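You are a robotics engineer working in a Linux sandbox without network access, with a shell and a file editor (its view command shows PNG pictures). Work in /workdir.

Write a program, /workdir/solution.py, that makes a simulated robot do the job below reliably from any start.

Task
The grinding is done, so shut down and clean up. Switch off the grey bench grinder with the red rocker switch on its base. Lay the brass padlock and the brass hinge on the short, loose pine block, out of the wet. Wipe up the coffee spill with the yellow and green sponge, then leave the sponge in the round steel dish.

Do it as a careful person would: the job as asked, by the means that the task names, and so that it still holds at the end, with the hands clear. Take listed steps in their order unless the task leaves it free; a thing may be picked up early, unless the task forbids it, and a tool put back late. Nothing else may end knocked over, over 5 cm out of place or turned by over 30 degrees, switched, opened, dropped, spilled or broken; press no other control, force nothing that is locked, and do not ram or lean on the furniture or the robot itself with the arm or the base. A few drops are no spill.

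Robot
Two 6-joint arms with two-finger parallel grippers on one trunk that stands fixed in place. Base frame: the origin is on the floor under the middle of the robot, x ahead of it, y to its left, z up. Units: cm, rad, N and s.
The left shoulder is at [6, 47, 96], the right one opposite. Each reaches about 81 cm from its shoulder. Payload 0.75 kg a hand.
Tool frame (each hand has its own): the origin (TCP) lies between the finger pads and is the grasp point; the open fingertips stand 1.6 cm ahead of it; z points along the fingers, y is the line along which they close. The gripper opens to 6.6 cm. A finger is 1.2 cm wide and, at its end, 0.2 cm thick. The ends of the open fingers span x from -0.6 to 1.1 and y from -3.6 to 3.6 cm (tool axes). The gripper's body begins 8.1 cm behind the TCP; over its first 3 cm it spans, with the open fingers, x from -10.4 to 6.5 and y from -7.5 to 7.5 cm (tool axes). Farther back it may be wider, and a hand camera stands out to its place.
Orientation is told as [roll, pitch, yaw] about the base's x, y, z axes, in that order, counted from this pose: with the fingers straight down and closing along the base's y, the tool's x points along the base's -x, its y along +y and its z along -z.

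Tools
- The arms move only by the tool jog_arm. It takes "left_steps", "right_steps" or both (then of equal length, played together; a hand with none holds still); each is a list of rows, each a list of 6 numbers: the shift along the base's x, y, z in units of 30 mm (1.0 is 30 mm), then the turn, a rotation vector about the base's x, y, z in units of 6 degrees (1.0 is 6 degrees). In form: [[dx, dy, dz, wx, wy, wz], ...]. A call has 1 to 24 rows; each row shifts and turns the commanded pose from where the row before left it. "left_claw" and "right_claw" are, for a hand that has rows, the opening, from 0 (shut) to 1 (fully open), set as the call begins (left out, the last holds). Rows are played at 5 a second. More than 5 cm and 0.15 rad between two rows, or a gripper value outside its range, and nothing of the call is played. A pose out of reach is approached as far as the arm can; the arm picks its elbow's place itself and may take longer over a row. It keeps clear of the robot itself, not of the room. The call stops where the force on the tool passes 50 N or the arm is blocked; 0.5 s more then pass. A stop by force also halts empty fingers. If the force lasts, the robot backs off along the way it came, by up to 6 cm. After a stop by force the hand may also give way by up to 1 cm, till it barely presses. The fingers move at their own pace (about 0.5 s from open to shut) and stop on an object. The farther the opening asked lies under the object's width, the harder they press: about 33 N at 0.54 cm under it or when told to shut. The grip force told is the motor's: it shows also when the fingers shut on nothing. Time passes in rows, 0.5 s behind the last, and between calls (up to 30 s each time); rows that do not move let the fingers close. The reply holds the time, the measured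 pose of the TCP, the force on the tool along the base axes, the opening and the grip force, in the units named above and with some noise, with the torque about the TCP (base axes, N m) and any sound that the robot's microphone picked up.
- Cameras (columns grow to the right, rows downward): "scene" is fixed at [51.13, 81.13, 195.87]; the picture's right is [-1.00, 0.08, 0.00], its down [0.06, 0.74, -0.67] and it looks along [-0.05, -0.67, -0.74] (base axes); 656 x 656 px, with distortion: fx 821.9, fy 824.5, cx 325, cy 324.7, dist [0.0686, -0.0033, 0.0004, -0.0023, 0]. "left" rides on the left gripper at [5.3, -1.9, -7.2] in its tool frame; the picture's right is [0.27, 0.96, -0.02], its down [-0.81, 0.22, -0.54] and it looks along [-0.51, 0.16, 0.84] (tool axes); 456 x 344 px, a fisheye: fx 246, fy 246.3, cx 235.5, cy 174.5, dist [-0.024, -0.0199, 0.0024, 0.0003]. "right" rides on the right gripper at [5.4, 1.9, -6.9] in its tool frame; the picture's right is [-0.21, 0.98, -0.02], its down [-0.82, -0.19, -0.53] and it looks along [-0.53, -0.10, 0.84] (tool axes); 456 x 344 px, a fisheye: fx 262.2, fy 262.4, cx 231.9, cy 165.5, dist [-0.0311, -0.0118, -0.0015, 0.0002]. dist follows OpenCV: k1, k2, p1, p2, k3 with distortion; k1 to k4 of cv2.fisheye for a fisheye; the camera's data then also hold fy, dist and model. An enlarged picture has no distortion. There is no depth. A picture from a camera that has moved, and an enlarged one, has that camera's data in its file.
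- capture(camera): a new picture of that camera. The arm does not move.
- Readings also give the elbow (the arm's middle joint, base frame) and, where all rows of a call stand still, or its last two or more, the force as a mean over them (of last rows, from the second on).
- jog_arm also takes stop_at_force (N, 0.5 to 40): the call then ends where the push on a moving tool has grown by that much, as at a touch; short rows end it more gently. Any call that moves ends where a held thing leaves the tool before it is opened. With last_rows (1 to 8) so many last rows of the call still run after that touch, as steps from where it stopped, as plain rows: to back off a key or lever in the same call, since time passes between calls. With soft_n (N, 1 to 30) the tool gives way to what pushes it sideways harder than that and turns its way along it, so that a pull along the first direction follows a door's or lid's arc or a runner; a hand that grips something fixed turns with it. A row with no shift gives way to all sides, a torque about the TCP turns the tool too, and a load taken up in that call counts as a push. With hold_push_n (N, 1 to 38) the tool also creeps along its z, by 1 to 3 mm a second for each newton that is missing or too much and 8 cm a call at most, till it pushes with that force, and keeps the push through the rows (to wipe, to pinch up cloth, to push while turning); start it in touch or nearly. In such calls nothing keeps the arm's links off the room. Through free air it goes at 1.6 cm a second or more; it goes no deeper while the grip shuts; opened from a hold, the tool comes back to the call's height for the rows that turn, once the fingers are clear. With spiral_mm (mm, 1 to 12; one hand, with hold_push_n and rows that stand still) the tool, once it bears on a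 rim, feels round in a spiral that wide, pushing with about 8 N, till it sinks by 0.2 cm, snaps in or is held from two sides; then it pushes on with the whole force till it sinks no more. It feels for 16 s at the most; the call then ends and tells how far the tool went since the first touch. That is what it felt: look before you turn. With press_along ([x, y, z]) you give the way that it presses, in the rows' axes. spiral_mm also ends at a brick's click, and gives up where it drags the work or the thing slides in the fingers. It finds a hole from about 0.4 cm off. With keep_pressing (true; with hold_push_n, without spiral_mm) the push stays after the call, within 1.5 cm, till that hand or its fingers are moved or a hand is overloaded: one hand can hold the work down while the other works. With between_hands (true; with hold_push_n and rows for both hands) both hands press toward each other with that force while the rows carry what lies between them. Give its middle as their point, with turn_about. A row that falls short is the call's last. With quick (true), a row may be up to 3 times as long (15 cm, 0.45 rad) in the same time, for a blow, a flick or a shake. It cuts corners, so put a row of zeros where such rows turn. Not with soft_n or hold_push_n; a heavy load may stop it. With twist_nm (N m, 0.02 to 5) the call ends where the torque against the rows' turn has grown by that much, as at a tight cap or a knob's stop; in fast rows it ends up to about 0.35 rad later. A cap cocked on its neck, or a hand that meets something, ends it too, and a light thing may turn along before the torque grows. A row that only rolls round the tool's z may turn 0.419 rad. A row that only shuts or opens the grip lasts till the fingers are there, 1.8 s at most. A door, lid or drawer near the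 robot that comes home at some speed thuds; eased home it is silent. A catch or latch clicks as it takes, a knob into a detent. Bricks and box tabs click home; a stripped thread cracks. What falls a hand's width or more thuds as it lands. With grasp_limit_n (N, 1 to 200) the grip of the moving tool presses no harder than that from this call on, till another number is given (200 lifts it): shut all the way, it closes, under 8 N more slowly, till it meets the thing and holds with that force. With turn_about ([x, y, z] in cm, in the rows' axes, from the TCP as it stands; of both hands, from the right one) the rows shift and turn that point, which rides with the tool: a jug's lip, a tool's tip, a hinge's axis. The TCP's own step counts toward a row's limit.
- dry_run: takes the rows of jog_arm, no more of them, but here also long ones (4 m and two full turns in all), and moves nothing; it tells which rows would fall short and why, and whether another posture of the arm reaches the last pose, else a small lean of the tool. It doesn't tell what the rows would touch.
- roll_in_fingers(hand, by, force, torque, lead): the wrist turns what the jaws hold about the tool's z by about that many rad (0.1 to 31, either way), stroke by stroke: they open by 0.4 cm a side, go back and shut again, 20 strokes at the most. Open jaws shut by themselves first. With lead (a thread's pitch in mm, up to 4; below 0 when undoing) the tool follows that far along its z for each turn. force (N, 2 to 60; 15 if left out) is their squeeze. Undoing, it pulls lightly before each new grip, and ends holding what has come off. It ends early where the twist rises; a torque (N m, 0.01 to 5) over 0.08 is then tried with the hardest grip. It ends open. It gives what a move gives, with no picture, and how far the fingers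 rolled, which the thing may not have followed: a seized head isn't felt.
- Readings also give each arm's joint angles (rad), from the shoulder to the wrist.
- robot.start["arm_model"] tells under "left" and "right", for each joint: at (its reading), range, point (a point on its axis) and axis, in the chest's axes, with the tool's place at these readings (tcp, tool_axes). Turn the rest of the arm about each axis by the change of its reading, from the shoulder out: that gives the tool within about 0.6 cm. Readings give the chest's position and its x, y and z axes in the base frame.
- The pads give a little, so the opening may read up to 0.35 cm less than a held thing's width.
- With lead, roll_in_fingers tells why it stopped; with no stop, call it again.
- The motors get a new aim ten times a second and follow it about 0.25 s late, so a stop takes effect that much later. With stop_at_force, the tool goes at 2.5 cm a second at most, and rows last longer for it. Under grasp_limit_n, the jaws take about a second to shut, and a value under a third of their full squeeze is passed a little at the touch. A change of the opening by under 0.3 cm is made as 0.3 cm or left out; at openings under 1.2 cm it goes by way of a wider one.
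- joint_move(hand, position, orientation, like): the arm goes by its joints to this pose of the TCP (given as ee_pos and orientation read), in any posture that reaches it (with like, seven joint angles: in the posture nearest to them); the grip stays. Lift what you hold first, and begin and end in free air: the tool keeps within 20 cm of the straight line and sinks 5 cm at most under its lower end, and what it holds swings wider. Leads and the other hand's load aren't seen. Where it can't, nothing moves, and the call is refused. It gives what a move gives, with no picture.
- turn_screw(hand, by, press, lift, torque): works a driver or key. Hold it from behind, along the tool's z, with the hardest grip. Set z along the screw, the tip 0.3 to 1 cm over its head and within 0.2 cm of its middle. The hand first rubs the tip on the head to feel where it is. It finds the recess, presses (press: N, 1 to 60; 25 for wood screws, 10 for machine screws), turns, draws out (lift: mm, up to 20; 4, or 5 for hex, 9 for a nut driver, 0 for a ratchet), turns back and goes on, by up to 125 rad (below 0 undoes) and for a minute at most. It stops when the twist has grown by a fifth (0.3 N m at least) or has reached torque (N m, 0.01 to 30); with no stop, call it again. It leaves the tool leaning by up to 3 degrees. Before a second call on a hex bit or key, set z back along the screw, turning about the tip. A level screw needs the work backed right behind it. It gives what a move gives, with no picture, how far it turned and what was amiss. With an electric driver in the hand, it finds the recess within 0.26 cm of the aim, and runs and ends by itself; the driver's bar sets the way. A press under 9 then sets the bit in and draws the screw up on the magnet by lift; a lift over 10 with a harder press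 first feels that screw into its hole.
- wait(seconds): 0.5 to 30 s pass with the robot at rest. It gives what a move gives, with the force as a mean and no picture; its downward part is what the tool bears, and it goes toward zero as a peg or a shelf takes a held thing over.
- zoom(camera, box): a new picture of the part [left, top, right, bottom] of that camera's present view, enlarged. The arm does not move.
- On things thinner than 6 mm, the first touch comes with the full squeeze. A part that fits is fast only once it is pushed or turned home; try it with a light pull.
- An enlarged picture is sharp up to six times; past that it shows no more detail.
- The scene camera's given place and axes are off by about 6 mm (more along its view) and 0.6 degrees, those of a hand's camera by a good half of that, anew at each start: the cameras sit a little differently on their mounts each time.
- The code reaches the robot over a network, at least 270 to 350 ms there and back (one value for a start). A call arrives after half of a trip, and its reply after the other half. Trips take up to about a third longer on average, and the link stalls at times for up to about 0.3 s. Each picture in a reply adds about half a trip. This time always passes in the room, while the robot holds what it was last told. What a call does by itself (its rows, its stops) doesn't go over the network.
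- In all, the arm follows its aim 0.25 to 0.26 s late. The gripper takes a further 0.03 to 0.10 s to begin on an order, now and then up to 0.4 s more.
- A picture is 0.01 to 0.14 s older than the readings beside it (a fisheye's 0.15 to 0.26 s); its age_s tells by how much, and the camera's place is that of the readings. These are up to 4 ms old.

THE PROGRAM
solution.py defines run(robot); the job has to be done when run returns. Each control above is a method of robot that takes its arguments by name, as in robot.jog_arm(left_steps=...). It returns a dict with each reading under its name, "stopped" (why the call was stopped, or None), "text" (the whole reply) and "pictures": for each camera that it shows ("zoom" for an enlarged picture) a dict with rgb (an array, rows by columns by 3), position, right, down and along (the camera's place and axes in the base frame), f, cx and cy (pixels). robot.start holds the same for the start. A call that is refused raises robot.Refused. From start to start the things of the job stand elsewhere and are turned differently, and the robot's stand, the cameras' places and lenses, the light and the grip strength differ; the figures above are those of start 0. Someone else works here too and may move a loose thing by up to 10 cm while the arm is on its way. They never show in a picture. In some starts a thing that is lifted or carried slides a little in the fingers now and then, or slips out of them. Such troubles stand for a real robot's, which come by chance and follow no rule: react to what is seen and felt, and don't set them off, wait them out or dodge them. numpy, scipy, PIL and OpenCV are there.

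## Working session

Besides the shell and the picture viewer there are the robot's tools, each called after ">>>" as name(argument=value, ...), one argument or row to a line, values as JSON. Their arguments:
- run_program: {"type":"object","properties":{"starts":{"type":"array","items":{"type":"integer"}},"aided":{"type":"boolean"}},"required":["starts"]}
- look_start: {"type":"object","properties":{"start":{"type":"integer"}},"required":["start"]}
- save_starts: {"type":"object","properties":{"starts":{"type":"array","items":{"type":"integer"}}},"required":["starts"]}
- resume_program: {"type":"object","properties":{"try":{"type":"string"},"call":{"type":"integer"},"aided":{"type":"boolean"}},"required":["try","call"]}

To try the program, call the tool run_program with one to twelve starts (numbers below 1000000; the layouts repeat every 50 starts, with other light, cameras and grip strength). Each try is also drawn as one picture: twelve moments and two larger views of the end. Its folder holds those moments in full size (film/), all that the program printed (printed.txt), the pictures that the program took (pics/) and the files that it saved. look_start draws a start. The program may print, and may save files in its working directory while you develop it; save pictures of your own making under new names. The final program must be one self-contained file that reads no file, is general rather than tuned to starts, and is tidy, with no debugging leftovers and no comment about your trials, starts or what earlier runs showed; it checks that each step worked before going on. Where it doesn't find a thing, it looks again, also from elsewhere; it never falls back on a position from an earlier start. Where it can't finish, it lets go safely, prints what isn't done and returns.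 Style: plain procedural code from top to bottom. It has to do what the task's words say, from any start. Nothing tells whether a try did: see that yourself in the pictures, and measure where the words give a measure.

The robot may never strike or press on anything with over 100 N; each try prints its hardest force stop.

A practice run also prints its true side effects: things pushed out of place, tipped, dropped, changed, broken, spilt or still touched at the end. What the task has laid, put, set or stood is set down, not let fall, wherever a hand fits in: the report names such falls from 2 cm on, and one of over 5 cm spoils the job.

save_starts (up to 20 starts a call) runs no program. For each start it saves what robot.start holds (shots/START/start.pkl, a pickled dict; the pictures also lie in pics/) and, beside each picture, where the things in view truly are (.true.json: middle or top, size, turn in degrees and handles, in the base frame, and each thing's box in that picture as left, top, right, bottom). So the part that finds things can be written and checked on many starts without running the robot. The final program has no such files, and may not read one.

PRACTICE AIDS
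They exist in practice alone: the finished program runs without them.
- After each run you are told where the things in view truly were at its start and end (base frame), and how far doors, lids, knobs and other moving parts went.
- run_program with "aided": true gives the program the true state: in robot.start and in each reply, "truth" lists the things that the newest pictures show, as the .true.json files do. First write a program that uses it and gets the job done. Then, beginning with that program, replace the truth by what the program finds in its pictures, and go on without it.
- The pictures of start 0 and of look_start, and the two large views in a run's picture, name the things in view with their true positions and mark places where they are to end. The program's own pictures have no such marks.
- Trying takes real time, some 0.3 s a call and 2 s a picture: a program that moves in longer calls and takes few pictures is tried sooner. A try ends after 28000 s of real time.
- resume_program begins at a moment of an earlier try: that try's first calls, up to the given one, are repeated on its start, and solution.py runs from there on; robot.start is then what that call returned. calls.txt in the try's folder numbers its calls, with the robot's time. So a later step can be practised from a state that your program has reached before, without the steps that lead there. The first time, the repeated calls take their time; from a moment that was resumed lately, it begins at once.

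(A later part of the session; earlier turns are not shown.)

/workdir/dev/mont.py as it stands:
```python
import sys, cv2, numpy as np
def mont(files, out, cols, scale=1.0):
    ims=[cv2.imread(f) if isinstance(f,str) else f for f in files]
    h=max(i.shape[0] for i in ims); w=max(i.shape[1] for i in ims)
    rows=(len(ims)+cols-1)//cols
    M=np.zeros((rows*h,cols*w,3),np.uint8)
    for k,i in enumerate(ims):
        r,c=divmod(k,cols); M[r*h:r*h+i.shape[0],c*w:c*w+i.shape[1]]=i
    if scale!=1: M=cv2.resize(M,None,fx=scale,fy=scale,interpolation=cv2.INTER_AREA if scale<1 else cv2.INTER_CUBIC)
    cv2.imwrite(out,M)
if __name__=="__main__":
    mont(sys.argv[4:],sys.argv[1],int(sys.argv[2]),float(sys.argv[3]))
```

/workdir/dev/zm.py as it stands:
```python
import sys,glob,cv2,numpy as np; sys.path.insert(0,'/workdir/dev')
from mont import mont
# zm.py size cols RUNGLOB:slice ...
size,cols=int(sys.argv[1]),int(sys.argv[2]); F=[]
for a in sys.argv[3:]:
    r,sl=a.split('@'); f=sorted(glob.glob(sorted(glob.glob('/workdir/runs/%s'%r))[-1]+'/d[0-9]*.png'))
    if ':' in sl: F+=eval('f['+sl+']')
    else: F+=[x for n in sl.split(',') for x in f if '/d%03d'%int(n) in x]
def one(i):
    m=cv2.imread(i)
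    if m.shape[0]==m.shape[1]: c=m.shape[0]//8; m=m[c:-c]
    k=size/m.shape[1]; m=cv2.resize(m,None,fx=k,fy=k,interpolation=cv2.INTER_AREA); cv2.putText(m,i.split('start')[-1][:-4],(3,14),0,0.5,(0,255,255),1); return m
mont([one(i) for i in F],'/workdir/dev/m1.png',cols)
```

>>> run_program(
  starts=[34,224,225,226,227,228,229,230,231,232,233,236],
)

```text
start 34: the program ran to its end; ended at 600 s after 353 calls; force stops 0; side effects: none; picture: runs/047_start34/film.png
truly, at the start (base frame, cm): bench grinder switch middle [80.9, -27.4, 89.8], turned to 7.0 degrees (shut -7.0, open 7.0); padlock middle [33.9, 24.0, 87.8], turned 76.0 degrees; pine block middle [37.7, 3.7, 89.2], turned 66.0 degrees; hinge middle [31.5, 34.5, 87.3], turned -39.0 degrees; sponge middle [46.7, -31.7, 88.6]; steel parts dish middle [65.2, -25.1, 89.2], turned 0.0 degrees; bench charger plug middle [56.2, 2.9, 87.7], turned -101.0 degrees; sanding block middle [57.0, 9.6, 88.5], turned -3.0 degrees; thick screw middle [57.4, 30.0, 87.3], turned 22.0 degrees; bench battery charger middle [63.9, 21.0, 89.5], turned -83.0 degrees; steel plate middle [43.1, 44.8, 87.4], turned -149.0 degrees; thick screw middle [58.2, 35.3, 87.3], turned -43.0 degrees; driver chuck middle [65.2, 33.1, 106.0], turned to 0.0 degrees (shut 0.0, open 360.0)
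truly, at the end (base frame, cm): bench grinder switch middle [80.9, -27.4, 89.8], turned to -7.0 degrees (shut -7.0, open 7.0); padlock middle [36.8, -0.4, 92.2], turned 65.0 degrees; pine block middle [37.9, 4.2, 89.2], turned 66.0 degrees; hinge middle [39.1, 6.4, 91.7], turned -114.0 degrees; sponge middle [61.1, -34.0, 89.0]; steel parts dish middle [61.1, -33.7, 89.2], turned 3.0 degrees
truly, parts that move: bench grinder switch turns from -7 (shut) to 7 (open) degrees: 7 at the start, -7 to 7 on the way, -7 at the end; driver chuck turns from 0 (shut) to 360 (open) degrees: 0 at the start, 0 to 0 on the way, 0 at the end; bench grinder wheels turns from 0 (shut) to 180 (open) degrees: 561735 at the start, 561735 to 1.37818e+06 on the way, 1.37818e+06 at the end; right started screw slides from 0 (shut) to 22 (open) mm: 0 at the start, 0 to 0 on the way, 0 at the end; driver trigger slides from 0 (shut) to 7 (open) mm: -0 at the start, -0 to -0 on the way, -0 at the end; middle workbench drawer slides from 0 (shut) to 515 (open) mm: 0 at the start, 0 to 0 on the way, 0 at the end; driver pack gauge button slides from 0 (shut) to 2 (open) mm: -0 at the start, -0 to -0 on the way, -0 at the end; middle started screw slides from 0 (shut) to 22 (open) mm: 0 at the start, 0 to 0 on the way, 0 at the end
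dish1 P0.00 l:pad T1 P1.40 H0.00 l:hin LEFT(carry 0.0 23N) H0.00 l:hin LEFT(carry 0.0 25N) H0.00 SEARCH l:hin T1 H1.36 |2.3/1 3.4/3 4.0/-4 LEFT(grip_sponge 3.5 9N) r:spo wet0 T1 g0.28 g0.23 g0.29 g0.26 g0.28 g0.23 g0.27 g0.29 g0.30 g0.25 g0.00 wet0 wet0 P1.39 H1.37 All done.

start 224: the program ran to its end; ended at 376 s after 229 calls; force stops 0; side effects: none; picture: runs/047_start224/film.png
truly, at the start (base frame, cm): bench grinder switch middle [81.4, -28.1, 88.4], turned to 7.0 degrees (shut -7.0, open 7.0); padlock middle [40.7, 24.5, 86.4], turned -154.0 degrees; pine block middle [35.9, 1.0, 87.8], turned 113.0 degrees; hinge middle [25.9, 25.3, 86.0], turned -172.0 degrees; sponge middle [51.7, -24.1, 87.3]; steel parts dish middle [70.7, -24.0, 87.9], turned -7.0 degrees; sanding block middle [55.7, 7.4, 87.1], turned -7.0 degrees; thick screw middle [48.3, 25.3, 85.9], turned -20.0 degrees; bench charger plug middle [60.8, -4.3, 86.3], turned -67.0 degrees; steel plate middle [32.1, 39.5, 86.0], turned -73.0 degrees; bench battery charger middle [60.4, 18.8, 88.1], turned -79.0 degrees; driver chuck middle [62.4, 29.5, 104.6], turned to 0.0 degrees (shut 0.0, open 360.0); thick screw middle [48.4, 37.8, 85.9], turned -119.0 degrees; thick screw middle [53.5, 36.3, 85.9], turned 9.0 degrees
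truly, at the end (base frame, cm): bench grinder switch middle [81.4, -28.1, 88.5], turned to -7.0 degrees (shut -7.0, open 7.0); padlock middle [38.6, -2.7, 90.8], turned -83.0 degrees; pine block middle [35.8, 1.6, 87.8], turned 113.0 degrees; hinge middle [35.4, 3.3, 90.4], turned -67.0 degrees; sponge middle [70.5, -23.7, 87.7]; steel parts dish middle [70.4, -23.8, 87.9], turned -4.0 degrees; steel plate middle [32.1, 39.5, 86.0], turned -73.0 degrees
truly, parts that move: bench grinder switch turns from -7 (shut) to 7 (open) degrees: 7 at the start, -7 to 7 on the way, -7 at the end; driver chuck turns from 0 (shut) to 360 (open) degrees: 0 at the start, 0 to 0 on the way, 0 at the end; bench grinder wheels turns from 0 (shut) to 180 (open) degrees: 566710 at the start, 566710 to 1.22945e+06 on the way, 1.22945e+06 at the end; right started screw slides from 0 (shut) to 22 (open) mm: 0 at the start, 0 to 0 on the way, 0 at the end; middle started screw slides from 0 (shut) to 22 (open) mm: 0 at the start, 0 to 0 on the way, 0 at the end; driver trigger slides from 0 (shut) to 7 (open) mm: -0 at the start, -0 to -0 on the way, -0 at the end; driver pack gauge button slides from 0 (shut) to 2 (open) mm: -0 at the start, -0 to -0 on the way, -0 at the end
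dish1 P0.40 l:pad T1 P1.19 H0.42 l:hin T1 H1.43 |2.1/-3 3.8/-0 LEFT(grip_sponge 3.4 8N) r:spo wet0 T1 g0.01 wet0 wet0 P1.19 H1.43 All done.

start 225: the program ran to its end; ended at 390 s after 240 calls; force stops 0; side effects: none; picture: runs/047_start225/film.png
truly, at the start (base frame, cm): bench grinder switch middle [86.8, -33.3, 89.5], turned to 7.0 degrees (shut -7.0, open 7.0); padlock middle [44.7, 21.6, 87.5], turned -45.0 degrees; pine block middle [47.0, -7.1, 88.9], turned 26.0 degrees; hinge middle [36.3, 7.0, 87.1], turned -92.0 degrees; sponge middle [52.7, -41.4, 88.3]; steel parts dish middle [69.9, -28.5, 88.9], turned 89.0 degrees; sanding block middle [61.2, 0.7, 88.2], turned 6.0 degrees; thick screw middle [56.0, 20.5, 87.0], turned 61.0 degrees; driver chuck middle [58.2, 26.6, 105.7], turned to 0.0 degrees (shut 0.0, open 360.0); thick screw middle [54.1, 26.1, 87.0], turned -14.0 degrees; bench battery charger middle [63.7, 12.6, 89.2], turned -76.0 degrees; thick screw middle [50.8, 31.4, 87.0], turned -113.0 degrees; bench charger plug middle [65.5, -8.7, 87.4], turned -78.0 degrees; steel plate middle [36.9, 39.5, 87.1], turned -130.0 degrees
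truly, at the end (base frame, cm): bench grinder switch middle [86.8, -33.3, 89.5], turned to -7.0 degrees (shut -7.0, open 7.0); padlock middle [51.6, -5.7, 91.9], turned -155.0 degrees; pine block middle [47.0, -7.1, 88.9], turned 26.0 degrees; hinge middle [42.3, -9.7, 91.5], turned -154.0 degrees; sponge middle [69.3, -28.3, 88.7]; steel parts dish middle [69.2, -28.1, 88.9], turned 94.0 degrees; steel plate middle [36.9, 39.5, 87.1], turned -130.0 degrees
truly, parts that move: bench grinder switch turns from -7 (shut) to 7 (open) degrees: 7 at the start, -7 to 7 on the way, -7 at the end; driver chuck turns from 0 (shut) to 360 (open) degrees: 0 at the start, 0 to 0 on the way, 0 at the end; bench grinder wheels turns from 0 (shut) to 180 (open) degrees: 561907 at the start, 561907 to 1.31752e+06 on the way, 1.31752e+06 at the end; driver trigger slides from 0 (shut) to 7 (open) mm: -0 at the start, -0 to -0 on the way, -0 at the end; right started screw slides from 0 (shut) to 22 (open) mm: 0 at the start, 0 to 0 on the way, 0 at the end; driver pack gauge button slides from 0 (shut) to 2 (open) mm: -0 at the start, -0 to -0 on the way, -0 at the end
dish1 P0.43 l:pad T1 P1.36 H0.56 l:hin T1 H1.40 |2.1/1 3.1/1 4.1/-1 r:spo wet0 T1 g0.00 wet0 wet0 P1.36 H1.40 All done.

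start 226: the program ran to its end; ended at 498 s after 297 calls; force stops 0; side effects: none; picture: runs/047_start226/film.png
truly, at the start (base frame, cm): bench grinder switch middle [85.8, 32.0, 88.4], turned to 7.0 degrees (shut -7.0, open 7.0); padlock middle [46.7, 81.8, 86.3], turned -54.0 degrees; pine block middle [36.7, 66.7, 87.8], turned -174.0 degrees; hinge middle [32.0, 87.4, 85.9], turned 170.0 degrees; sponge middle [64.8, 22.3, 87.2]; steel parts dish middle [73.1, 40.7, 87.8], turned -32.0 degrees
truly, at the end (base frame, cm): bench grinder switch middle [85.8, 32.0, 88.4], turned to -7.0 degrees (shut -7.0, open 7.0); padlock middle [40.9, 68.2, 90.7], turned 5.0 degrees; pine block middle [36.3, 66.7, 87.8], turned -174.0 degrees; hinge middle [31.4, 66.1, 90.3], turned -176.0 degrees; sponge middle [72.8, 40.0, 87.6]; steel parts dish middle [72.6, 40.0, 87.8], turned -45.0 degrees
truly, parts that move: bench grinder switch turns from -7 (shut) to 7 (open) degrees: 7 at the start, -7 to 7 on the way, -7 at the end; bench grinder wheels turns from 0 (shut) to 180 (open) degrees: 557447 at the start, 557447 to 1.30759e+06 on the way, 1.30759e+06 at the end; driver chuck turns from 0 (shut) to 360 (open) degrees: 0 at the start, 0 to 0 on the way, 0 at the end; driver trigger slides from 0 (shut) to 7 (open) mm: -0 at the start, -0 to -0 on the way, -0 at the end; driver pack gauge button slides from 0 (shut) to 2 (open) mm: -0 at the start, -0 to -0 on the way, -0 at the end; middle started screw slides from 0 (shut) to 22 (open) mm: 0 at the start, 0 to 0 on the way, 0 at the end; right started screw slides from 0 (shut) to 22 (open) mm: 0 at the start, 0 to 0 on the way, 0 at the end
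dish1 P0.43 l:pad T1 P1.28 H0.73 l:hin FAIL H0.74 l:hin T1 H1.42 |1.6/2 4.7/-3 LEFT(grip_sponge 3.6 6N) l:spo LEFT(wipe 3.6 6N) LEFT(wipe 3.8 5N) LEFT(wipe 3.6 6N) LEFT(wipe 3.8 6N) LEFT(wipe 3.7 6N) LEFT(wipe 3.7 6N) LEFT(wipe 3.7 6N) wet0 T1 g0.14 g0.08 g0.11 g0.08 g0.10 g0.08 g0.57 g0.01 wet0 wet0 P1.26 H1.42 All done.

start 227: the program ran to its end; ended at 459 s after 259 calls; force stops 0; side effects: none; picture: runs/047_start227/film.png
truly, at the start (base frame, cm): bench grinder switch middle [82.7, -28.3, 87.8], turned to 7.0 degrees (shut -7.0, open 7.0); padlock middle [51.8, 18.0, 85.8], turned 171.0 degrees; pine block middle [44.8, 8.1, 87.2], turned -125.0 degrees; hinge middle [42.9, 32.0, 85.4], turned -159.0 degrees; sponge middle [34.0, -32.0, 86.7]; steel parts dish middle [69.1, -14.9, 87.3], turned 136.0 degrees; bench charger plug middle [63.7, 3.7, 85.7], turned -102.0 degrees; sanding block middle [64.8, 10.3, 86.5], turned -6.0 degrees
truly, at the end (base frame, cm): bench grinder switch middle [82.7, -28.3, 87.9], turned to -7.0 degrees (shut -7.0, open 7.0); padlock middle [42.9, 3.5, 90.2], turned -126.0 degrees; pine block middle [44.8, 8.1, 87.2], turned -125.0 degrees; hinge middle [45.8, 9.1, 89.8], turned -123.0 degrees; sponge middle [68.5, -14.7, 87.1]; steel parts dish middle [68.2, -14.6, 87.3], turned 144.0 degrees
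truly, parts that move: bench grinder switch turns from -7 (shut) to 7 (open) degrees: 7 at the start, -7 to 7 on the way, -7 at the end; bench grinder wheels turns from 0 (shut) to 180 (open) degrees: 605304 at the start, 605304 to 1.48988e+06 on the way, 1.48988e+06 at the end; driver chuck turns from 0 (shut) to 360 (open) degrees: 0 at the start, 0 to 0 on the way, 0 at the end; middle started screw slides from 0 (shut) to 22 (open) mm: 0 at the start, 0 to 0 on the way, 0 at the end; driver trigger slides from 0 (shut) to 7 (open) mm: -0 at the start, -0 to -0 on the way, -0 at the end; driver pack gauge button slides from 0 (shut) to 2 (open) mm: -0 at the start, -0 to -0 on the way, -0 at the end; right started screw slides from 0 (shut) to 22 (open) mm: 0 at the start, 0 to 0 on the way, 0 at the end
dish1 P0.00 HAND P0.32 SEARCH l:pad T1 P1.21 H0.00 l:hin T1 H1.21 |2.4/-8 3.4/1 4.3/1 r:spo wet0 T1 g0.02 wet0 wet0 P1.19 H1.21 All done.

start 228: the program ran to its end; ended at 418 s after 249 calls; force stops 0; side effects: none; picture: runs/047_start228/film.png
truly, at the start (base frame, cm): bench grinder switch middle [81.8, 25.9, 89.7], turned to 7.0 degrees (shut -7.0, open 7.0); padlock middle [45.3, 75.7, 87.7], turned 128.0 degrees; pine block middle [32.2, 56.5, 89.1], turned -175.0 degrees; hinge middle [28.4, 65.7, 87.3], turned -82.0 degrees; sponge middle [43.2, 11.0, 88.6]; steel parts dish middle [58.4, 33.1, 89.2], turned -179.0 degrees; bench charger plug middle [56.4, 53.2, 87.6], turned -87.0 degrees; sanding block middle [56.5, 60.1, 88.4], turned 5.0 degrees; bench battery charger middle [59.2, 72.0, 89.4], turned -77.0 degrees; thick screw middle [53.7, 80.8, 87.2], turned 34.0 degrees
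truly, at the end (base frame, cm): bench grinder switch middle [81.8, 25.9, 89.8], turned to -7.0 degrees (shut -7.0, open 7.0); padlock middle [36.0, 56.2, 92.1], turned -174.0 degrees; pine block middle [31.4, 56.5, 89.1], turned -174.0 degrees; hinge middle [29.5, 56.6, 91.7], turned 4.0 degrees; sponge middle [58.7, 33.7, 89.0]; steel parts dish middle [58.7, 33.4, 89.2], turned 177.0 degrees
truly, parts that move: bench grinder switch turns from -7 (shut) to 7 (open) degrees: 7 at the start, -7 to 7 on the way, -7 at the end; bench grinder wheels turns from 0 (shut) to 180 (open) degrees: 557104 at the start, 557104 to 1.33946e+06 on the way, 1.33946e+06 at the end; driver chuck turns from 0 (shut) to 360 (open) degrees: 0 at the start, 0 to 0 on the way, 0 at the end; right started screw slides from 0 (shut) to 22 (open) mm: 0 at the start, 0 to 0 on the way, 0 at the end; driver trigger slides from 0 (shut) to 7 (open) mm: -0 at the start, -0 to -0 on the way, -0 at the end; driver pack gauge button slides from 0 (shut) to 2 (open) mm: -0 at the start, -0 to -0 on the way, -0 at the end; middle workbench drawer slides from 0 (shut) to 515 (open) mm: 0 at the start, 0 to 0 on the way, 0 at the end
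dish1 P0.47 l:pad T1 P1.18 H0.65 l:hin T1 H1.30 |1.9/0 2.7/2 3.4/3 3.9/-1 LEFT(grip_sponge 3.8 8N) l:spo wet0 T1 g0.10 g0.00 wet0 wet0 P1.19 H1.29 All done.

start 229: the program ran to its end; ended at 394 s after 233 calls; force stops 0; side effects: none; picture: runs/047_start229/film.png
truly, at the start (base frame, cm): bench grinder switch middle [84.5, -24.6, 88.6], turned to 7.0 degrees (shut -7.0, open 7.0); padlock middle [46.8, 19.7, 86.6], turned 172.0 degrees; pine block middle [39.0, 7.1, 88.0], turned 5.0 degrees; hinge middle [34.3, 30.3, 86.2], turned -148.0 degrees; sponge middle [44.3, -32.6, 87.5]; steel parts dish middle [66.2, -24.0, 88.1], turned -109.0 degrees; sanding block middle [59.8, 10.6, 87.3], turned 14.0 degrees; thick screw middle [50.4, 32.6, 86.2], turned 1.0 degrees; bench charger plug middle [64.8, 1.6, 86.5], turned -92.0 degrees; steel plate middle [39.0, 42.8, 86.2], turned -121.0 degrees; bench battery charger middle [64.5, 22.7, 88.3], turned -80.0 degrees; thick screw middle [52.2, 37.9, 86.2], turned -4.0 degrees
truly, at the end (base frame, cm): bench grinder switch middle [84.5, -24.6, 88.7], turned to -7.0 degrees (shut -7.0, open 7.0); padlock middle [43.6, 6.8, 91.0], turned -175.0 degrees; pine block middle [39.0, 7.1, 88.0], turned 5.0 degrees; hinge middle [34.7, 6.4, 90.6], turned -174.0 degrees; sponge middle [66.1, -23.7, 87.9]; steel parts dish middle [65.9, -23.8, 88.1], turned -105.0 degrees
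truly, parts that move: bench grinder switch turns from -7 (shut) to 7 (open) degrees: 7 at the start, -7 to 7 on the way, -7 at the end; bench grinder wheels turns from 0 (shut) to 180 (open) degrees: 571341 at the start, 571341 to 1.37544e+06 on the way, 1.37544e+06 at the end; driver chuck turns from 0 (shut) to 360 (open) degrees: 0 at the start, 0 to 0 on the way, 0 at the end; driver pack gauge button slides from 0 (shut) to 2 (open) mm: -0 at the start, -0 to -0 on the way, -0 at the end; driver trigger slides from 0 (shut) to 7 (open) mm: -0 at the start, -0 to -0 on the way, -0 at the end; right started screw slides from 0 (shut) to 22 (open) mm: 0 at the start, 0 to 0 on the way, 0 at the end
dish1 P0.00 l:pad T1 P1.03 H0.00 l:hin T1 H1.22 |2.5/-0 4.2/1 r:spo wet0 T1 g0.00 wet0 wet0 P1.03 H1.22 All done.

start 230: the program ran to its end; ended at 381 s after 216 calls; force stops 0; side effects: none; picture: runs/047_start230/film.png
truly, at the start (base frame, cm): bench grinder switch middle [78.7, -24.8, 89.1], turned to 7.0 degrees (shut -7.0, open 7.0); padlock middle [47.4, 24.1, 87.1], turned 178.0 degrees; pine block middle [33.8, 13.8, 88.5], turned -130.0 degrees; hinge middle [30.4, 32.3, 86.7], turned 43.0 degrees; sponge middle [50.9, -23.3, 88.0]; steel parts dish middle [65.8, -16.9, 88.6], turned 110.0 degrees; sanding block middle [55.6, 12.1, 87.8], turned 1.0 degrees; driver chuck middle [59.3, 34.3, 105.3], turned to 0.0 degrees (shut 0.0, open 360.0); thick screw middle [54.5, 32.6, 86.7], turned 53.0 degrees; bench charger plug middle [62.6, 1.3, 87.0], turned -83.0 degrees; bench battery charger middle [61.8, 23.7, 88.8], turned -84.0 degrees; thick screw middle [49.3, 42.5, 86.7], turned -4.0 degrees
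truly, at the end (base frame, cm): bench grinder switch middle [78.7, -24.8, 89.2], turned to -7.0 degrees (shut -7.0, open 7.0); padlock middle [30.7, 10.9, 91.5], turned 50.0 degrees; pine block middle [34.1, 14.2, 88.5], turned -130.0 degrees; hinge middle [37.0, 17.8, 91.1], turned 50.0 degrees; sponge middle [65.5, -16.8, 88.4]; steel parts dish middle [65.3, -16.9, 88.6], turned 110.0 degrees
truly, parts that move: bench grinder switch turns from -7 (shut) to 7 (open) degrees: 7 at the start, -7 to 7 on the way, -7 at the end; driver chuck turns from 0 (shut) to 360 (open) degrees: 0 at the start, 0 to 0 on the way, 0 at the end; bench grinder wheels turns from 0 (shut) to 180 (open) degrees: 580432 at the start, 580432 to 1.16879e+06 on the way, 1.16879e+06 at the end; driver trigger slides from 0 (shut) to 7 (open) mm: -0 at the start, -0 to -0 on the way, -0 at the end; driver pack gauge button slides from 0 (shut) to 2 (open) mm: -0 at the start, -0 to -0 on the way, -0 at the end; right started screw slides from 0 (shut) to 22 (open) mm: 0 at the start, 0 to 0 on the way, 0 at the end; middle workbench drawer slides from 0 (shut) to 515 (open) mm: 0 at the start, 0 to 0 on the way, 0 at the end
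P0.36 l:pad T1 P1.32 H0.00 l:hin T1 H1.49 |2.5/-2 4.2/3 r:spo wet0 T1 g0.00 wet0 wet0 P1.32 H1.49 All done.

start 231: the program ran to its end; ended at 456 s after 269 calls; force stops 0; side effects: none; picture: runs/047_start231/film.png
truly, at the start (base frame, cm): bench grinder switch middle [81.3, -26.6, 88.4], turned to 7.0 degrees (shut -7.0, open 7.0); padlock middle [29.9, 29.4, 86.4], turned -179.0 degrees; pine block middle [43.2, 1.9, 87.8], turned 85.0 degrees; hinge middle [40.5, 18.7, 86.0], turned 11.0 degrees; sponge middle [35.0, -30.8, 87.2]; steel parts dish middle [68.6, -16.8, 87.8], turned 145.0 degrees; thick screw middle [45.0, 30.4, 85.9], turned 19.0 degrees; thick screw middle [50.3, 26.1, 85.9], turned 66.0 degrees; sanding block middle [56.6, 8.1, 87.1], turned 4.0 degrees; bench charger plug middle [57.5, 1.2, 86.3], turned -82.0 degrees; bench battery charger middle [59.5, 19.9, 88.1], turned -78.0 degrees; driver chuck middle [59.5, 34.4, 104.6], turned to 0.0 degrees (shut 0.0, open 360.0); steel plate middle [39.1, 45.5, 86.0], turned -130.0 degrees; thick screw middle [49.8, 40.9, 85.9], turned -25.0 degrees
truly, at the end (base frame, cm): bench grinder switch middle [81.3, -26.6, 88.4], turned to -7.0 degrees (shut -7.0, open 7.0); padlock middle [42.7, -2.4, 90.8], turned 85.0 degrees; pine block middle [43.2, 1.9, 87.8], turned 85.0 degrees; hinge middle [43.8, 7.3, 90.4], turned 84.0 degrees; sponge middle [68.2, -16.5, 87.6]; steel parts dish middle [68.4, -16.9, 87.8], turned 145.0 degrees; thick screw middle [45.0, 30.4, 85.9], turned 19.0 degrees
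truly, parts that move: bench grinder switch turns from -7 (shut) to 7 (open) degrees: 7 at the start, -7 to 7 on the way, -7 at the end; driver chuck turns from 0 (shut) to 360 (open) degrees: 0 at the start, 0 to 0 on the way, 0 at the end; bench grinder wheels turns from 0 (shut) to 180 (open) degrees: 576316 at the start, 576316 to 1.1753e+06 on the way, 1.1753e+06 at the end; driver pack gauge button slides from 0 (shut) to 2 (open) mm: -0 at the start, -0 to -0 on the way, -0 at the end; driver trigger slides from 0 (shut) to 7 (open) mm: -0 at the start, -0 to -0 on the way, -0 at the end
P0.00 l:pad T1 P1.32 H0.44 l:hin LEFT(carry 0.0 21N) H0.46 l:hin T1 H1.56 |2.5/2 4.4/-1 LEFT(grip_sponge 4.8 4N) LEFT(grip_sponge 3.6 7N) r:spo wet149 wet8 T1 g0.01 wet2 wet0 P1.37 H1.57 All done.

start 232: the program ran to its end; ended at 466 s after 300 calls; force stops 0; side effects: none; picture: runs/047_start232/film.png
truly, at the start (base frame, cm): bench grinder switch middle [83.5, -20.8, 88.9], turned to 7.0 degrees (shut -7.0, open 7.0); padlock middle [48.0, 24.3, 86.9], turned 1.0 degrees; pine block middle [40.4, 12.7, 88.3], turned 14.0 degrees; hinge middle [31.5, 29.8, 86.5], turned 11.0 degrees; sponge middle [41.8, -22.4, 87.7]; steel parts dish middle [61.0, -7.3, 88.3], turned 132.0 degrees; thick screw middle [46.9, 32.2, 86.4], turned 42.0 degrees; sanding block middle [58.3, 13.6, 87.6], turned 5.0 degrees; bench charger plug middle [59.7, 8.9, 86.8], turned -84.0 degrees; bench battery charger middle [61.0, 25.4, 88.6], turned -77.0 degrees; thick screw middle [50.5, 40.0, 86.4], turned -34.0 degrees; steel plate middle [34.2, 45.2, 86.5], turned -106.0 degrees; driver chuck middle [61.3, 39.4, 105.1], turned to 0.0 degrees (shut 0.0, open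 360.0)
truly, at the end (base frame, cm): bench grinder switch middle [83.5, -20.8, 88.9], turned to -7.0 degrees (shut -7.0, open 7.0); padlock middle [45.0, 14.5, 91.3], turned 13.0 degrees; pine block middle [40.4, 12.7, 88.3], turned 14.0 degrees; hinge middle [38.9, 12.4, 90.9], turned 14.0 degrees; sponge middle [60.4, -6.7, 88.1]; steel parts dish middle [60.5, -6.8, 88.3], turned 139.0 degrees; steel plate middle [34.2, 45.2, 86.5], turned -106.0 degrees
truly, parts that move: bench grinder switch turns from -7 (shut) to 7 (open) degrees: 7 at the start, -7 to 7 on the way, -7 at the end; driver chuck turns from 0 (shut) to 360 (open) degrees: 0 at the start, 0 to 0 on the way, 0 at the end; bench grinder wheels turns from 0 (shut) to 180 (open) degrees: 561564 at the start, 561564 to 1.45938e+06 on the way, 1.45938e+06 at the end; driver pack gauge button slides from 0 (shut) to 2 (open) mm: -0 at the start, -0 to -0 on the way, -0 at the end
dish1 P0.33 l:pad T0 P0.33 l:pad T1 P1.40 H0.55 l:hin T1 H1.41 |2.6/-6 3.2/-4 4.2/3 r:spo wet0 T1 g0.43 g0.24 g0.00 wet0 wet0 P1.39 H1.43 All done.

start 233: the program ran to its end; ended at 366 s after 225 calls; force stops 0; side effects: none; picture: runs/047_start233/film.png
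truly, at the start (base frame, cm): bench grinder switch middle [76.7, -23.4, 89.4], turned to 7.0 degrees (shut -7.0, open 7.0); padlock middle [45.7, 26.3, 87.3], turned 109.0 degrees; pine block middle [37.5, 13.1, 88.8], turned 34.0 degrees; hinge middle [36.3, 29.1, 86.9], turned -140.0 degrees; sponge middle [47.3, -34.5, 88.2]; steel parts dish middle [56.5, -18.8, 88.8], turned -130.0 degrees; sanding block middle [54.5, 13.8, 88.1], turned 12.0 degrees; bench charger plug middle [56.1, 7.4, 87.3], turned -90.0 degrees; bench battery charger middle [60.5, 25.4, 89.1], turned -84.0 degrees; thick screw middle [55.5, 33.7, 86.9], turned 45.0 degrees; thick screw middle [49.8, 40.2, 86.9], turned -46.0 degrees; steel plate middle [33.1, 49.5, 87.0], turned -98.0 degrees
truly, at the end (base frame, cm): bench grinder switch middle [76.7, -23.4, 89.4], turned to -7.0 degrees (shut -7.0, open 7.0); padlock middle [41.0, 16.0, 91.7], turned 35.0 degrees; pine block middle [37.5, 13.1, 88.8], turned 34.0 degrees; hinge middle [33.5, 10.3, 91.3], turned -145.0 degrees; sponge middle [56.7, -18.6, 88.6]; steel parts dish middle [56.9, -19.0, 88.8], turned -132.0 degrees; steel plate middle [33.1, 49.5, 87.0], turned -98.0 degrees
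truly, parts that move: bench grinder switch turns from -7 (shut) to 7 (open) degrees: 7 at the start, -7 to 7 on the way, -7 at the end; bench grinder wheels turns from 0 (shut) to 180 (open) degrees: 565166 at the start, 565166 to 1.10709e+06 on the way, 1.10709e+06 at the end; driver pack gauge button slides from 0 (shut) to 2 (open) mm: -0 at the start, -0 to -0 on the way, -0 at the end; driver trigger slides from 0 (shut) to 7 (open) mm: -0 at the start, -0 to -0 on the way, -0 at the end; driver chuck turns from 0 (shut) to 360 (open) degrees: 0 at the start, 0 to 0 on the way, 0 at the end
P0.00 l:pad T1 P1.36 H0.43 l:hin T1 H1.48 |2.1/-3 3.8/3 LEFT(grip_sponge 3.5 9N) r:spo wet0 T1 g0.25 g0.26 g0.00 wet0 wet0 P1.35 H1.47 All done.

start 236: the program ran to its end; ended at 418 s after 255 calls; force stops 0; side effects: none; picture: runs/047_start236/film.png
truly, at the start (base frame, cm): bench grinder switch middle [81.7, -33.1, 88.6], turned to 7.0 degrees (shut -7.0, open 7.0); padlock middle [46.8, 14.1, 86.6], turned -17.0 degrees; pine block middle [34.8, -2.2, 88.0], turned 173.0 degrees; hinge middle [36.5, 18.9, 86.2], turned 156.0 degrees; sponge middle [45.8, -39.4, 87.5]; steel parts dish middle [68.4, -20.6, 88.1], turned -114.0 degrees; sanding block middle [59.4, 4.9, 87.3], turned -3.0 degrees; bench charger plug middle [59.8, -2.3, 86.5], turned -94.0 degrees; thick screw middle [56.5, 30.4, 86.2], turned 5.0 degrees; bench battery charger middle [66.0, 15.8, 88.3], turned -85.0 degrees; thick screw middle [62.5, 24.5, 86.2], turned -7.0 degrees; thick screw middle [55.3, 34.7, 86.2], turned -32.0 degrees
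truly, at the end (base frame, cm): bench grinder switch middle [81.7, -33.1, 88.7], turned to -7.0 degrees (shut -7.0, open 7.0); padlock middle [39.2, -2.0, 91.0], turned -10.0 degrees; pine block middle [34.7, -2.1, 88.0], turned 173.0 degrees; hinge middle [31.9, -1.9, 90.6], turned -8.0 degrees; sponge middle [67.8, -20.8, 87.9]; steel parts dish middle [68.1, -21.3, 88.1], turned -114.0 degrees
truly, parts that move: bench grinder switch turns from -7 (shut) to 7 (open) degrees: 7 at the start, -7 to 7 on the way, -7 at the end; bench grinder wheels turns from 0 (shut) to 180 (open) degrees: 563451 at the start, 563451 to 1.11806e+06 on the way, 1.11806e+06 at the end; driver chuck turns from 0 (shut) to 360 (open) degrees: 0 at the start, 0 to 0 on the way, 0 at the end; driver pack gauge button slides from 0 (shut) to 2 (open) mm: -0 at the start, -0 to -0 on the way, -0 at the end; driver trigger slides from 0 (shut) to 7 (open) mm: -0 at the start, -0 to -0 on the way, -0 at the end
P0.00 l:pad T1 P1.50 H0.50 l:hin T1 H1.36 |1.9/-0 3.4/2 4.2/-2 r:spo wet19 LEFT(wipe 3.8 8N) wet0 T1 g0.34 g0.30 g0.02 wet0 wet0 P1.54 H1.37 All done.
```

```bash
cd /workdir && grep -n "let_go\|LOOK\|set_down\|creep ended" runs/047_start34/log.txt | tail -52 | cut -c1-150 | grep -v LOOK; grep LOOK runs/047_start34/log.txt | tail -24 | cut -c1-10 | tr '\n' ' '
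```

```text
301:  set_down[2] t482 r [ 59.8  -32.93   7.41] r55.6 ylS [14.6 20.   0. ] W51.7 F [-20.  -4.  -3.] gap 3.55 8.0 
302:  set_down[6] t484 r [ 59.58 -33.22   3.55] r55.3 ylS [14.7 19.9 -0.4] W50.3 F [5. 0. 5.] gap 3.55 8.8 
310:> creep ended [-0.    0.02 -0.17] clicks 1
311:> set_down right sponge -> True
312:  let_go[3] t496 r [ 59.71 -32.91   1.46] r55.5 ylS [14.4 20.   0.1] W49.9 F [1. 0. 4.] gap 6.57 0.0 
313:  let_go[3] t498 r [ 59.89 -32.73   5.22] r55.7 ylS [14.9 19.8  0.3] W51.2 F [-2. -0. -9.] gap 6.57 0.1 
318:  let_go[3] t504 r [ 59.56 -32.97   4.75] r55.4 ylS [14.5 19.8  0.2] W50.6 F [22.  7.  1.] gap 6.57 0.0 
323:  let_go[4] t510 r [ 59.78 -32.88   3.25] r55.6 ylS [14.6 20.4  0.1] W50.3 F [5. 1. 7.] gap 6.6 0.1 
324:  let_go[3] t512 r [ 59.91 -32.87   4.93] r55.7 ylS [14.5 20.1  0.2] W51.0 F [-1. -1. -8.] gap 6.6 0.2 
329:  let_go[3] t518 r [ 59.59 -32.94   5.05] r55.4 ylS [14.4 19.9 -0. ] W50.8 F [23.  4.  1.] gap 6.6 0.0 
334:  let_go[5] t524 r [ 59.59 -33.01   2.92] r55.4 ylS [14.1 20.2 -0. ] W50.0 F [4. 2. 7.] gap 6.6 0.0 
335:  let_go[3] t526 r [ 59.93 -32.79   5.06] r55.8 ylS [14.6 20.1  0.1] W51.0 F [-3. -1. -9.] gap 6.6 0.1 
340:  let_go[3] t532 r [ 59.64 -32.87   4.95] r55.5 ylS [14.4 20.3  0. ] W50.7 F [22.  7.  0.] gap 6.6 0.1 
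345:  let_go[5] t538 r [ 59.58 -32.96   2.76] r55.4 ylS [14.5 20.3  0. ] W49.9 F [4. 1. 7.] gap 6.6 0.2 
346:  let_go[3] t540 r [ 59.74 -32.9    4.93] r55.6 ylS [14.4 20.2  0.1] W50.7 F [-2.  0. -9.] gap 6.6 0.1 
351:  let_go[2] t546 r [ 59.9  -32.94   5.16] r55.7 ylS [14.5 20.4 -0.1] W50.9 F [-3. -1. -9.] gap 6.6 0.0 
356:  let_go[6] t552 r [ 59.6  -33.04   2.11] r55.4 ylS [13.9 20.1  0.1] W49.8 F [4. 1. 6.] gap 6.6 0.0 
357:  let_go[3] t554 r [ 59.89 -32.84   5.07] r55.7 ylS [15.  20.3 -0. ] W50.9 F [-4. -1. -9.] gap 6.6 0.0 
362:  let_go[3] t560 r [ 59.69 -32.99   4.88] r55.5 ylS [14.5 19.8 -0.2] W50.8 F [23.  5. -1.] gap 6.6 0.2 
367:  let_go[5] t566 r [ 59.74 -32.87   2.5 ] r55.6 ylS [14.2 20.6  0.2] W50.0 F [4. 2. 6.] gap 6.6 0.0 
368:  let_go[3] t568 r [ 59.85 -32.88   4.99] r55.7 ylS [14.8 20.1  0.2] W51.0 F [-2.  0. -8.] gap 6.6 0.1 
LOOK 58 Tr LOOK 61 Tr LOOK 62 Tr LOOK 63 Fa LOOK 64 Tr LOOK 65 Tr LOOK 66 Tr LOOK 67 Tr LOOK 68 Tr LOOK 69 Tr LOOK 70 Tr LOOK 71 Tr LOOK 72 Tr LOOK 73 Tr LOOK 74 Tr LOOK 75 Tr LOOK 76 Tr LOOK 77 Tr LOOK 78 Tr LOOK 79 Tr LOOK 80 Tr LOOK 81 Tr LOOK 82 Tr LOOK 85 Tr 
```

```bash
cd /workdir && python3 dev/zm.py 342 4 '047_start34@58,60,61,62,65,66,79,80,81,82,83' && echo ok; ls runs/047_start34/film
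```

```text
ok
00_0s.png
01_39s.png
02_63s.png
03_94s.png
04_119s.png
05_150s.png
06_186s.png
07_248s.png
08_328s.png
09_407s.png
10_504s.png
11_600s.png
```

View /workdir/dev/m1.png

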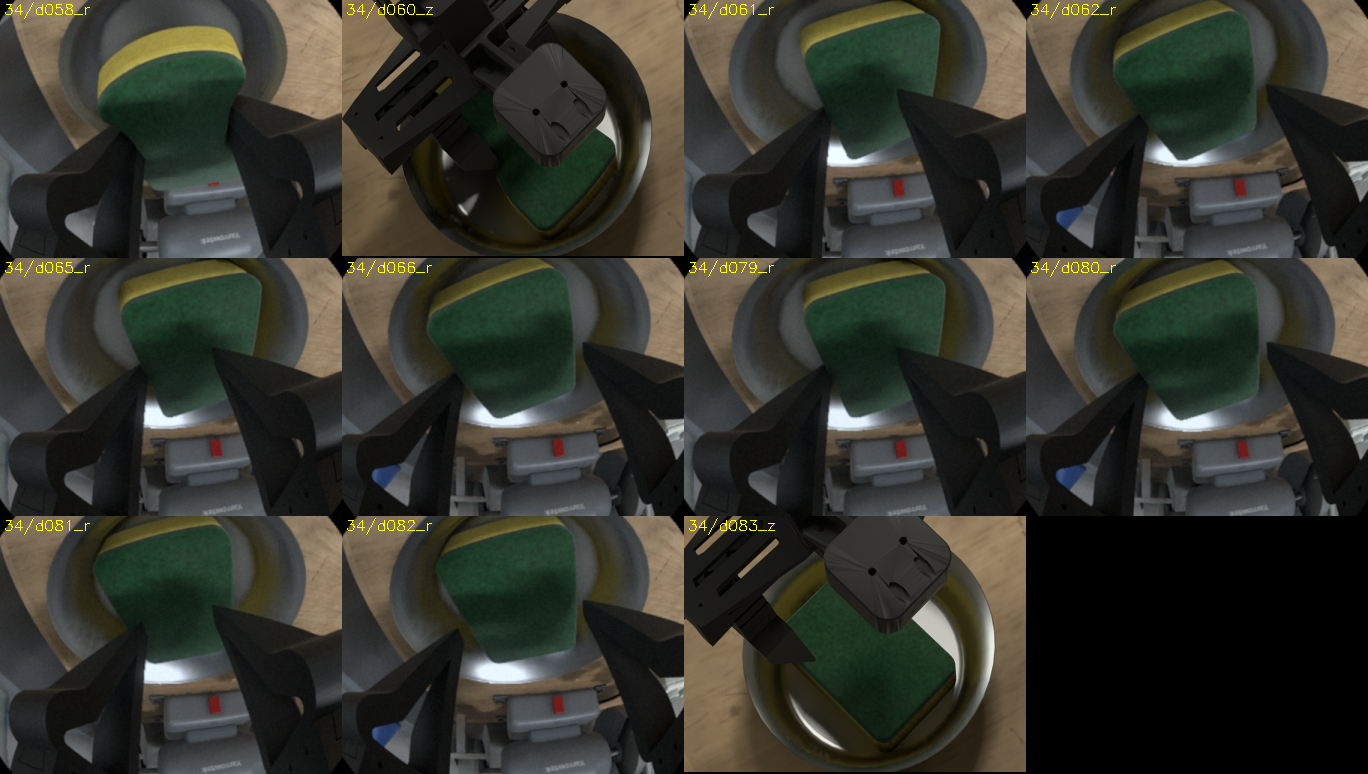

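```bash
cd /workdir && grep -n "" runs/047_start34/calls.txt | sed -n 262,285p | cut -c1-170; for r in runs/04[2-7]_start*; do [ -f $r/printed.txt ] && echo $(grep -o " g[01]\.[0-9]*" $r/printed.txt | wc -l) $r; done | sort -rn | head -14;  for r in runs/04[2-467]_start*; do grep -o " g[01]\.[0-9]*" $r/printed.txt | wc -l; done | sort -n | uniq -c
```

```text
262:262 469.1 s zoom
263:263 469.7 s zoom
264:264 470.2 s zoom
265:265 475.2 s jog_arm
266:266 475.6 s capture
267:267 478.3 s jog_arm
268:268 478.6 s capture
269:269 479.2 s zoom
270:270 479.7 s zoom
271:271 480.3 s zoom
272:272 480.8 s zoom
273:273 482.5 s jog_arm
274:274 484.5 s jog_arm
275:275 485.9 s jog_arm
276:276 487.4 s jog_arm
277:277 488.6 s jog_arm
278:278 489.9 s jog_arm
279:279 491.2 s jog_arm
280:280 492.6 s jog_arm
281:281 494.1 s jog_arm
282:282 494.4 s zoom
283:283 496.2 s jog_arm
284:284 497.7 s jog_arm
285:285 499.3 s jog_arm
11 runs/047_start34
8 runs/047_start226
4 runs/046_start168
3 runs/047_start236
3 runs/047_start233
3 runs/047_start232
3 runs/046_start223
3 runs/046_start217
3 runs/044_start211
3 runs/044_start203
3 runs/043_start178
3 runs/042_start125
3 runs/042_start106
3 runs/042_start102
      1 0
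     34 1
      3 2
     11 3
      1 4
      1 8
      1 11
```

```bash
cd /workdir && grep "let_go" runs/047_start226/log.txt | tail -14 | head -4 | cut -c1-120; grep "let_go" runs/046_start168/log.txt | tail -7 | head -4| cut -c1-120; cat > dev/x_cling.py <<'E'
import numpy as np, cv2
from scipy.spatial.transform import Rotation
MODE='pin'
def run(robot):
    r=[robot.start]
    hand='left' if r[0]['left_ee_pos'][0]>30 else 'right'
    def axes(): return Rotation.from_euler('xyz',r[0][hand+'_orientation']).as_matrix()@np.diag([-1.,1,-1])
    def jog(rows,claw=None):
        r[0]=robot.jog_arm(**{hand+'_steps':np.array(rows,float).tolist()+[[0]*6]},**({} if claw is None else {hand+'_claw':claw}))
        print('   ',np.round(r[0][hand+'_ee_pos'],1),np.round(r[0][hand+'_contact_force']),r[0][hand+'_finger_gap'],r[0][hand+'_finger_force'])
    n=[0]
    def green():
        p=robot.capture(camera=hand)['pictures'][hand]['rgb']; n[0]+=1; cv2.imwrite('d%03d_h.png'%n[0],p[...,::-1]); p=cv2.GaussianBlur(p.astype(np.float32),(0,0),2)
        return (p[...,1]>1.3*p[...,0])&(p[...,1]>25)
    def check():
        jog([[0]*6]*2,0.55); a=green(); jog([[0]*6]*2,1); b=green()
        a,b=a[:110],b[:110]; v=(a^b).sum()/max((a|b).sum(),1); print('cling %.2f'%v); return v>0.08
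    check()
    fwd=-axes()[:,0]*[1,1,0]; fwd/=np.linalg.norm(fwd)
    for k in range(3):
        if MODE=='pin':
            jog([[0]*6]*2,0.55); jog([[0,0,-0.3,0,0,0]]*3+[[0,0,-0.2,0,0,0]]); green(); jog([[0]*6]*2,1); green(); jog([[0,0,1.1,0,0,0]])
        if MODE=='twist':
            jog([[0,0,-0.3,0,0,0]]*2); jog([[0,0,0,0,0,1.3]]*4); green(); jog([[0,0,0,0,0,-1.3]]*8); green(); jog([[0,0,0,0,0,1.3]]*4); jog([[0,0,0.6,0,0,0]])
        if MODE=='deep':
            jog([[0,0,-0.3,0,0,0]]*5); green();green(); jog([[0,0,1.5,0,0,0]])
        if not check(): break
E
cp dev/x_cling.py solution.py; grep -n " 4[34][0-9]\.[0-9] s" runs/047_start226/calls.txt | tr '\n' ';'; grep -n " 4[012][0-9]\.[0-9] s" runs/046_start168/calls.txt | tr '\n' ';'
```

```text
  let_go[3] t245 l [33.45 65.93  5.38] r33.3 ylS [94.7 25.3 -0.5] W33.5 F [ 1.  0. 13.] gap 2.32 0.0 
  let_go[6] t247 l [33.16 65.78  8.28] r33.0 ylS [95.2 24.5  0.4] W35.0 F [ -1.  -2. -10.] gap 2.36 0.1 
  let_go[3] t413 l [73.08 38.92  1.99] r67.6 ylS [-7.  40.8 -0.2] W54.5 F [-7.  1.  1.] gap 6.5 0.1 
  let_go[3] t414 l [72.82 38.89  4.  ] r67.3 ylS [-7.1 39.4  0.2] W55.1 F [-3.  1. -8.] gap 6.57 0.2 
  let_go[6] t269 l [34.82 12.15  8.42] r45.2 ylS [-115.4   24.8    0.3] W47.1 F [ 0. -0. -8.] gap 2.34 0.1 
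  let_go[3] t415 r [ 62.56 -14.34   1.58] r65.3 ylS [30.3 24.1 -0.1] W57.1 F [-11.  -8.  -2.] gap 6.6 0.1 
  let_go[3] t416 r [ 62.69 -14.28   5.12] r65.5 ylS [30.3 23.9 -0.2] W58.2 F [-6. -4. -9.] gap 6.6 0.0 
  let_go[3] t422 r [ 62.52 -14.38   4.72] r65.3 ylS [30.4 23.5 -0.2] W58.1 F [29. 17.  1.] gap 6.6 0.2 
256:256 430.9 s jog_arm;257:257 431.2 s capture;258:258 433.5 s jog_arm;259:259 433.8 s capture;260:260 435.6 s jog_arm;261:261 437.4 s jog_arm;262:262 437.7 s capture;263:263 439.9 s jog_arm;264:264 440.2 s capture;265:265 442.3 s jog_arm;266:266 443.7 s jog_arm;267:267 445.4 s jog_arm;268:268 445.6 s capture;269:269 447.5 s jog_arm;270:270 447.8 s capture;271:271 449.5 s jog_arm;227:227 400.5 s jog_arm;228:228 402.3 s jog_arm;229:229 403.8 s jog_arm;230:230 405.2 s jog_arm;231:231 406.7 s jog_arm;232:232 408.2 s jog_arm;233:233 409.5 s jog_arm;234:234 410.7 s jog_arm;235:235 412.0 s jog_arm;236:236 412.4 s zoom;237:237 414.6 s jog_arm;238:238 416.1 s jog_arm;239:239 417.8 s jog_arm;240:240 418.2 s capture;241:241 420.1 s jog_arm;242:242 420.5 s capture;243:243 422.3 s jog_arm;244:244 423.9 s jog_arm;245:245 424.2 s capture;246:246 426.2 s jog_arm;247:247 426.6 s capture;248:248 428.6 s jog_arm;
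```

>>> resume_program(
  try="047_start34",
  call=284,
)

```text
start 34: the program ran to its end; ended at 514 s after 14 calls; force stops 0; side effects: the hand isn't clear of sponge; picture: runs/048_start34/film.png
truly, at the start (base frame, cm): bench grinder switch middle [80.9, -27.4, 89.8], turned to 7.0 degrees (shut -7.0, open 7.0); padlock middle [33.9, 24.0, 87.8], turned 76.0 degrees; pine block middle [37.7, 3.7, 89.2], turned 66.0 degrees; hinge middle [31.5, 34.5, 87.3], turned -39.0 degrees; sponge middle [46.7, -31.7, 88.6]; steel parts dish middle [65.2, -25.1, 89.2], turned 0.0 degrees; bench charger plug middle [56.2, 2.9, 87.7], turned -101.0 degrees; sanding block middle [57.0, 9.6, 88.5], turned -3.0 degrees; thick screw middle [57.4, 30.0, 87.3], turned 22.0 degrees; bench battery charger middle [63.9, 21.0, 89.5], turned -83.0 degrees; steel plate middle [43.1, 44.8, 87.4], turned -149.0 degrees; thick screw middle [58.2, 35.3, 87.3], turned -43.0 degrees; driver chuck middle [65.2, 33.1, 106.0], turned to 0.0 degrees (shut 0.0, open 360.0)
truly, at the end (base frame, cm): bench grinder switch middle [80.9, -27.4, 89.8], turned to -7.0 degrees (shut -7.0, open 7.0); padlock middle [36.8, -0.4, 92.2], turned 65.0 degrees; pine block middle [37.9, 4.2, 89.2], turned 66.0 degrees; hinge middle [39.1, 6.4, 91.7], turned -114.0 degrees; sponge middle [61.1, -31.7, 89.0]; steel parts dish middle [61.2, -32.1, 89.2], turned 1.0 degrees; measuring jug middle [69.0, -61.7, 98.2], turned -90.0 degrees; bench grinder wheels middle [88.4, -27.6, 99.5], turned to 1378176.7 degrees (shut 0.0, open 180.0); hard-wired grinder flex middle [89.9, -12.7, 87.9]; funnel middle [85.0, -62.5, 97.6], turned -98.0 degrees; bench charger plug middle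 [56.2, 2.9, 87.7], turned -101.0 degrees; sanding block middle [57.0, 9.6, 88.5], turned -3.0 degrees
truly, parts that move: bench grinder switch turns from -7 (shut) to 7 (open) degrees: 7 at the start, -7 to 7 on the way, -7 at the end; driver chuck turns from 0 (shut) to 360 (open) degrees: 0 at the start, 0 to 0 on the way, 0 at the end; bench grinder wheels turns from 0 (shut) to 180 (open) degrees: 561735 at the start, 561735 to 1.37818e+06 on the way, 1.37818e+06 at the end; right started screw slides from 0 (shut) to 22 (open) mm: 0 at the start, 0 to 0 on the way, 0 at the end; driver trigger slides from 0 (shut) to 7 (open) mm: -0 at the start, -0 to -0 on the way, -0 at the end
    [ 60.3 -33.8  93.5] [11.  3. -2.] 3.67 0.4
    [ 60.4 -33.7  93.5] [ 6.  2. -4.] 6.57 0.1
cling 0.41
    [ 60.4 -33.7  93.5] [ 6.  2. -4.] 3.67 0.5
    [ 60.6 -33.7  92.1] [10.  2.  6.] 3.67 0.1
    [ 60.6 -33.7  92.1] [ 1. -0.  2.] 6.57 0.1
    [ 60.2 -33.8  93.2] [-3. -0. -9.] 6.57 0.1
    [ 60.2 -33.8  93.4] [-2.  1. -9.] 3.67 0.0
    [ 60.3 -33.8  93.5] [-2. -1. -7.] 6.57 0.1
cling 0.04
```

```bash
cd /workdir && sed -i "s/^MODE=.*/MODE='twist'/" solution.py; grep -n " 41[0-9]\.[0-9] s" runs/047_start226/calls.txt | tr '\n' ';'
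```

```text
241:241 410.1 s jog_arm;242:242 410.4 s zoom;243:243 413.0 s jog_arm;244:244 414.4 s jog_arm;245:245 416.2 s jog_arm;246:246 416.6 s capture;247:247 418.8 s jog_arm;248:248 419.1 s capture;
```

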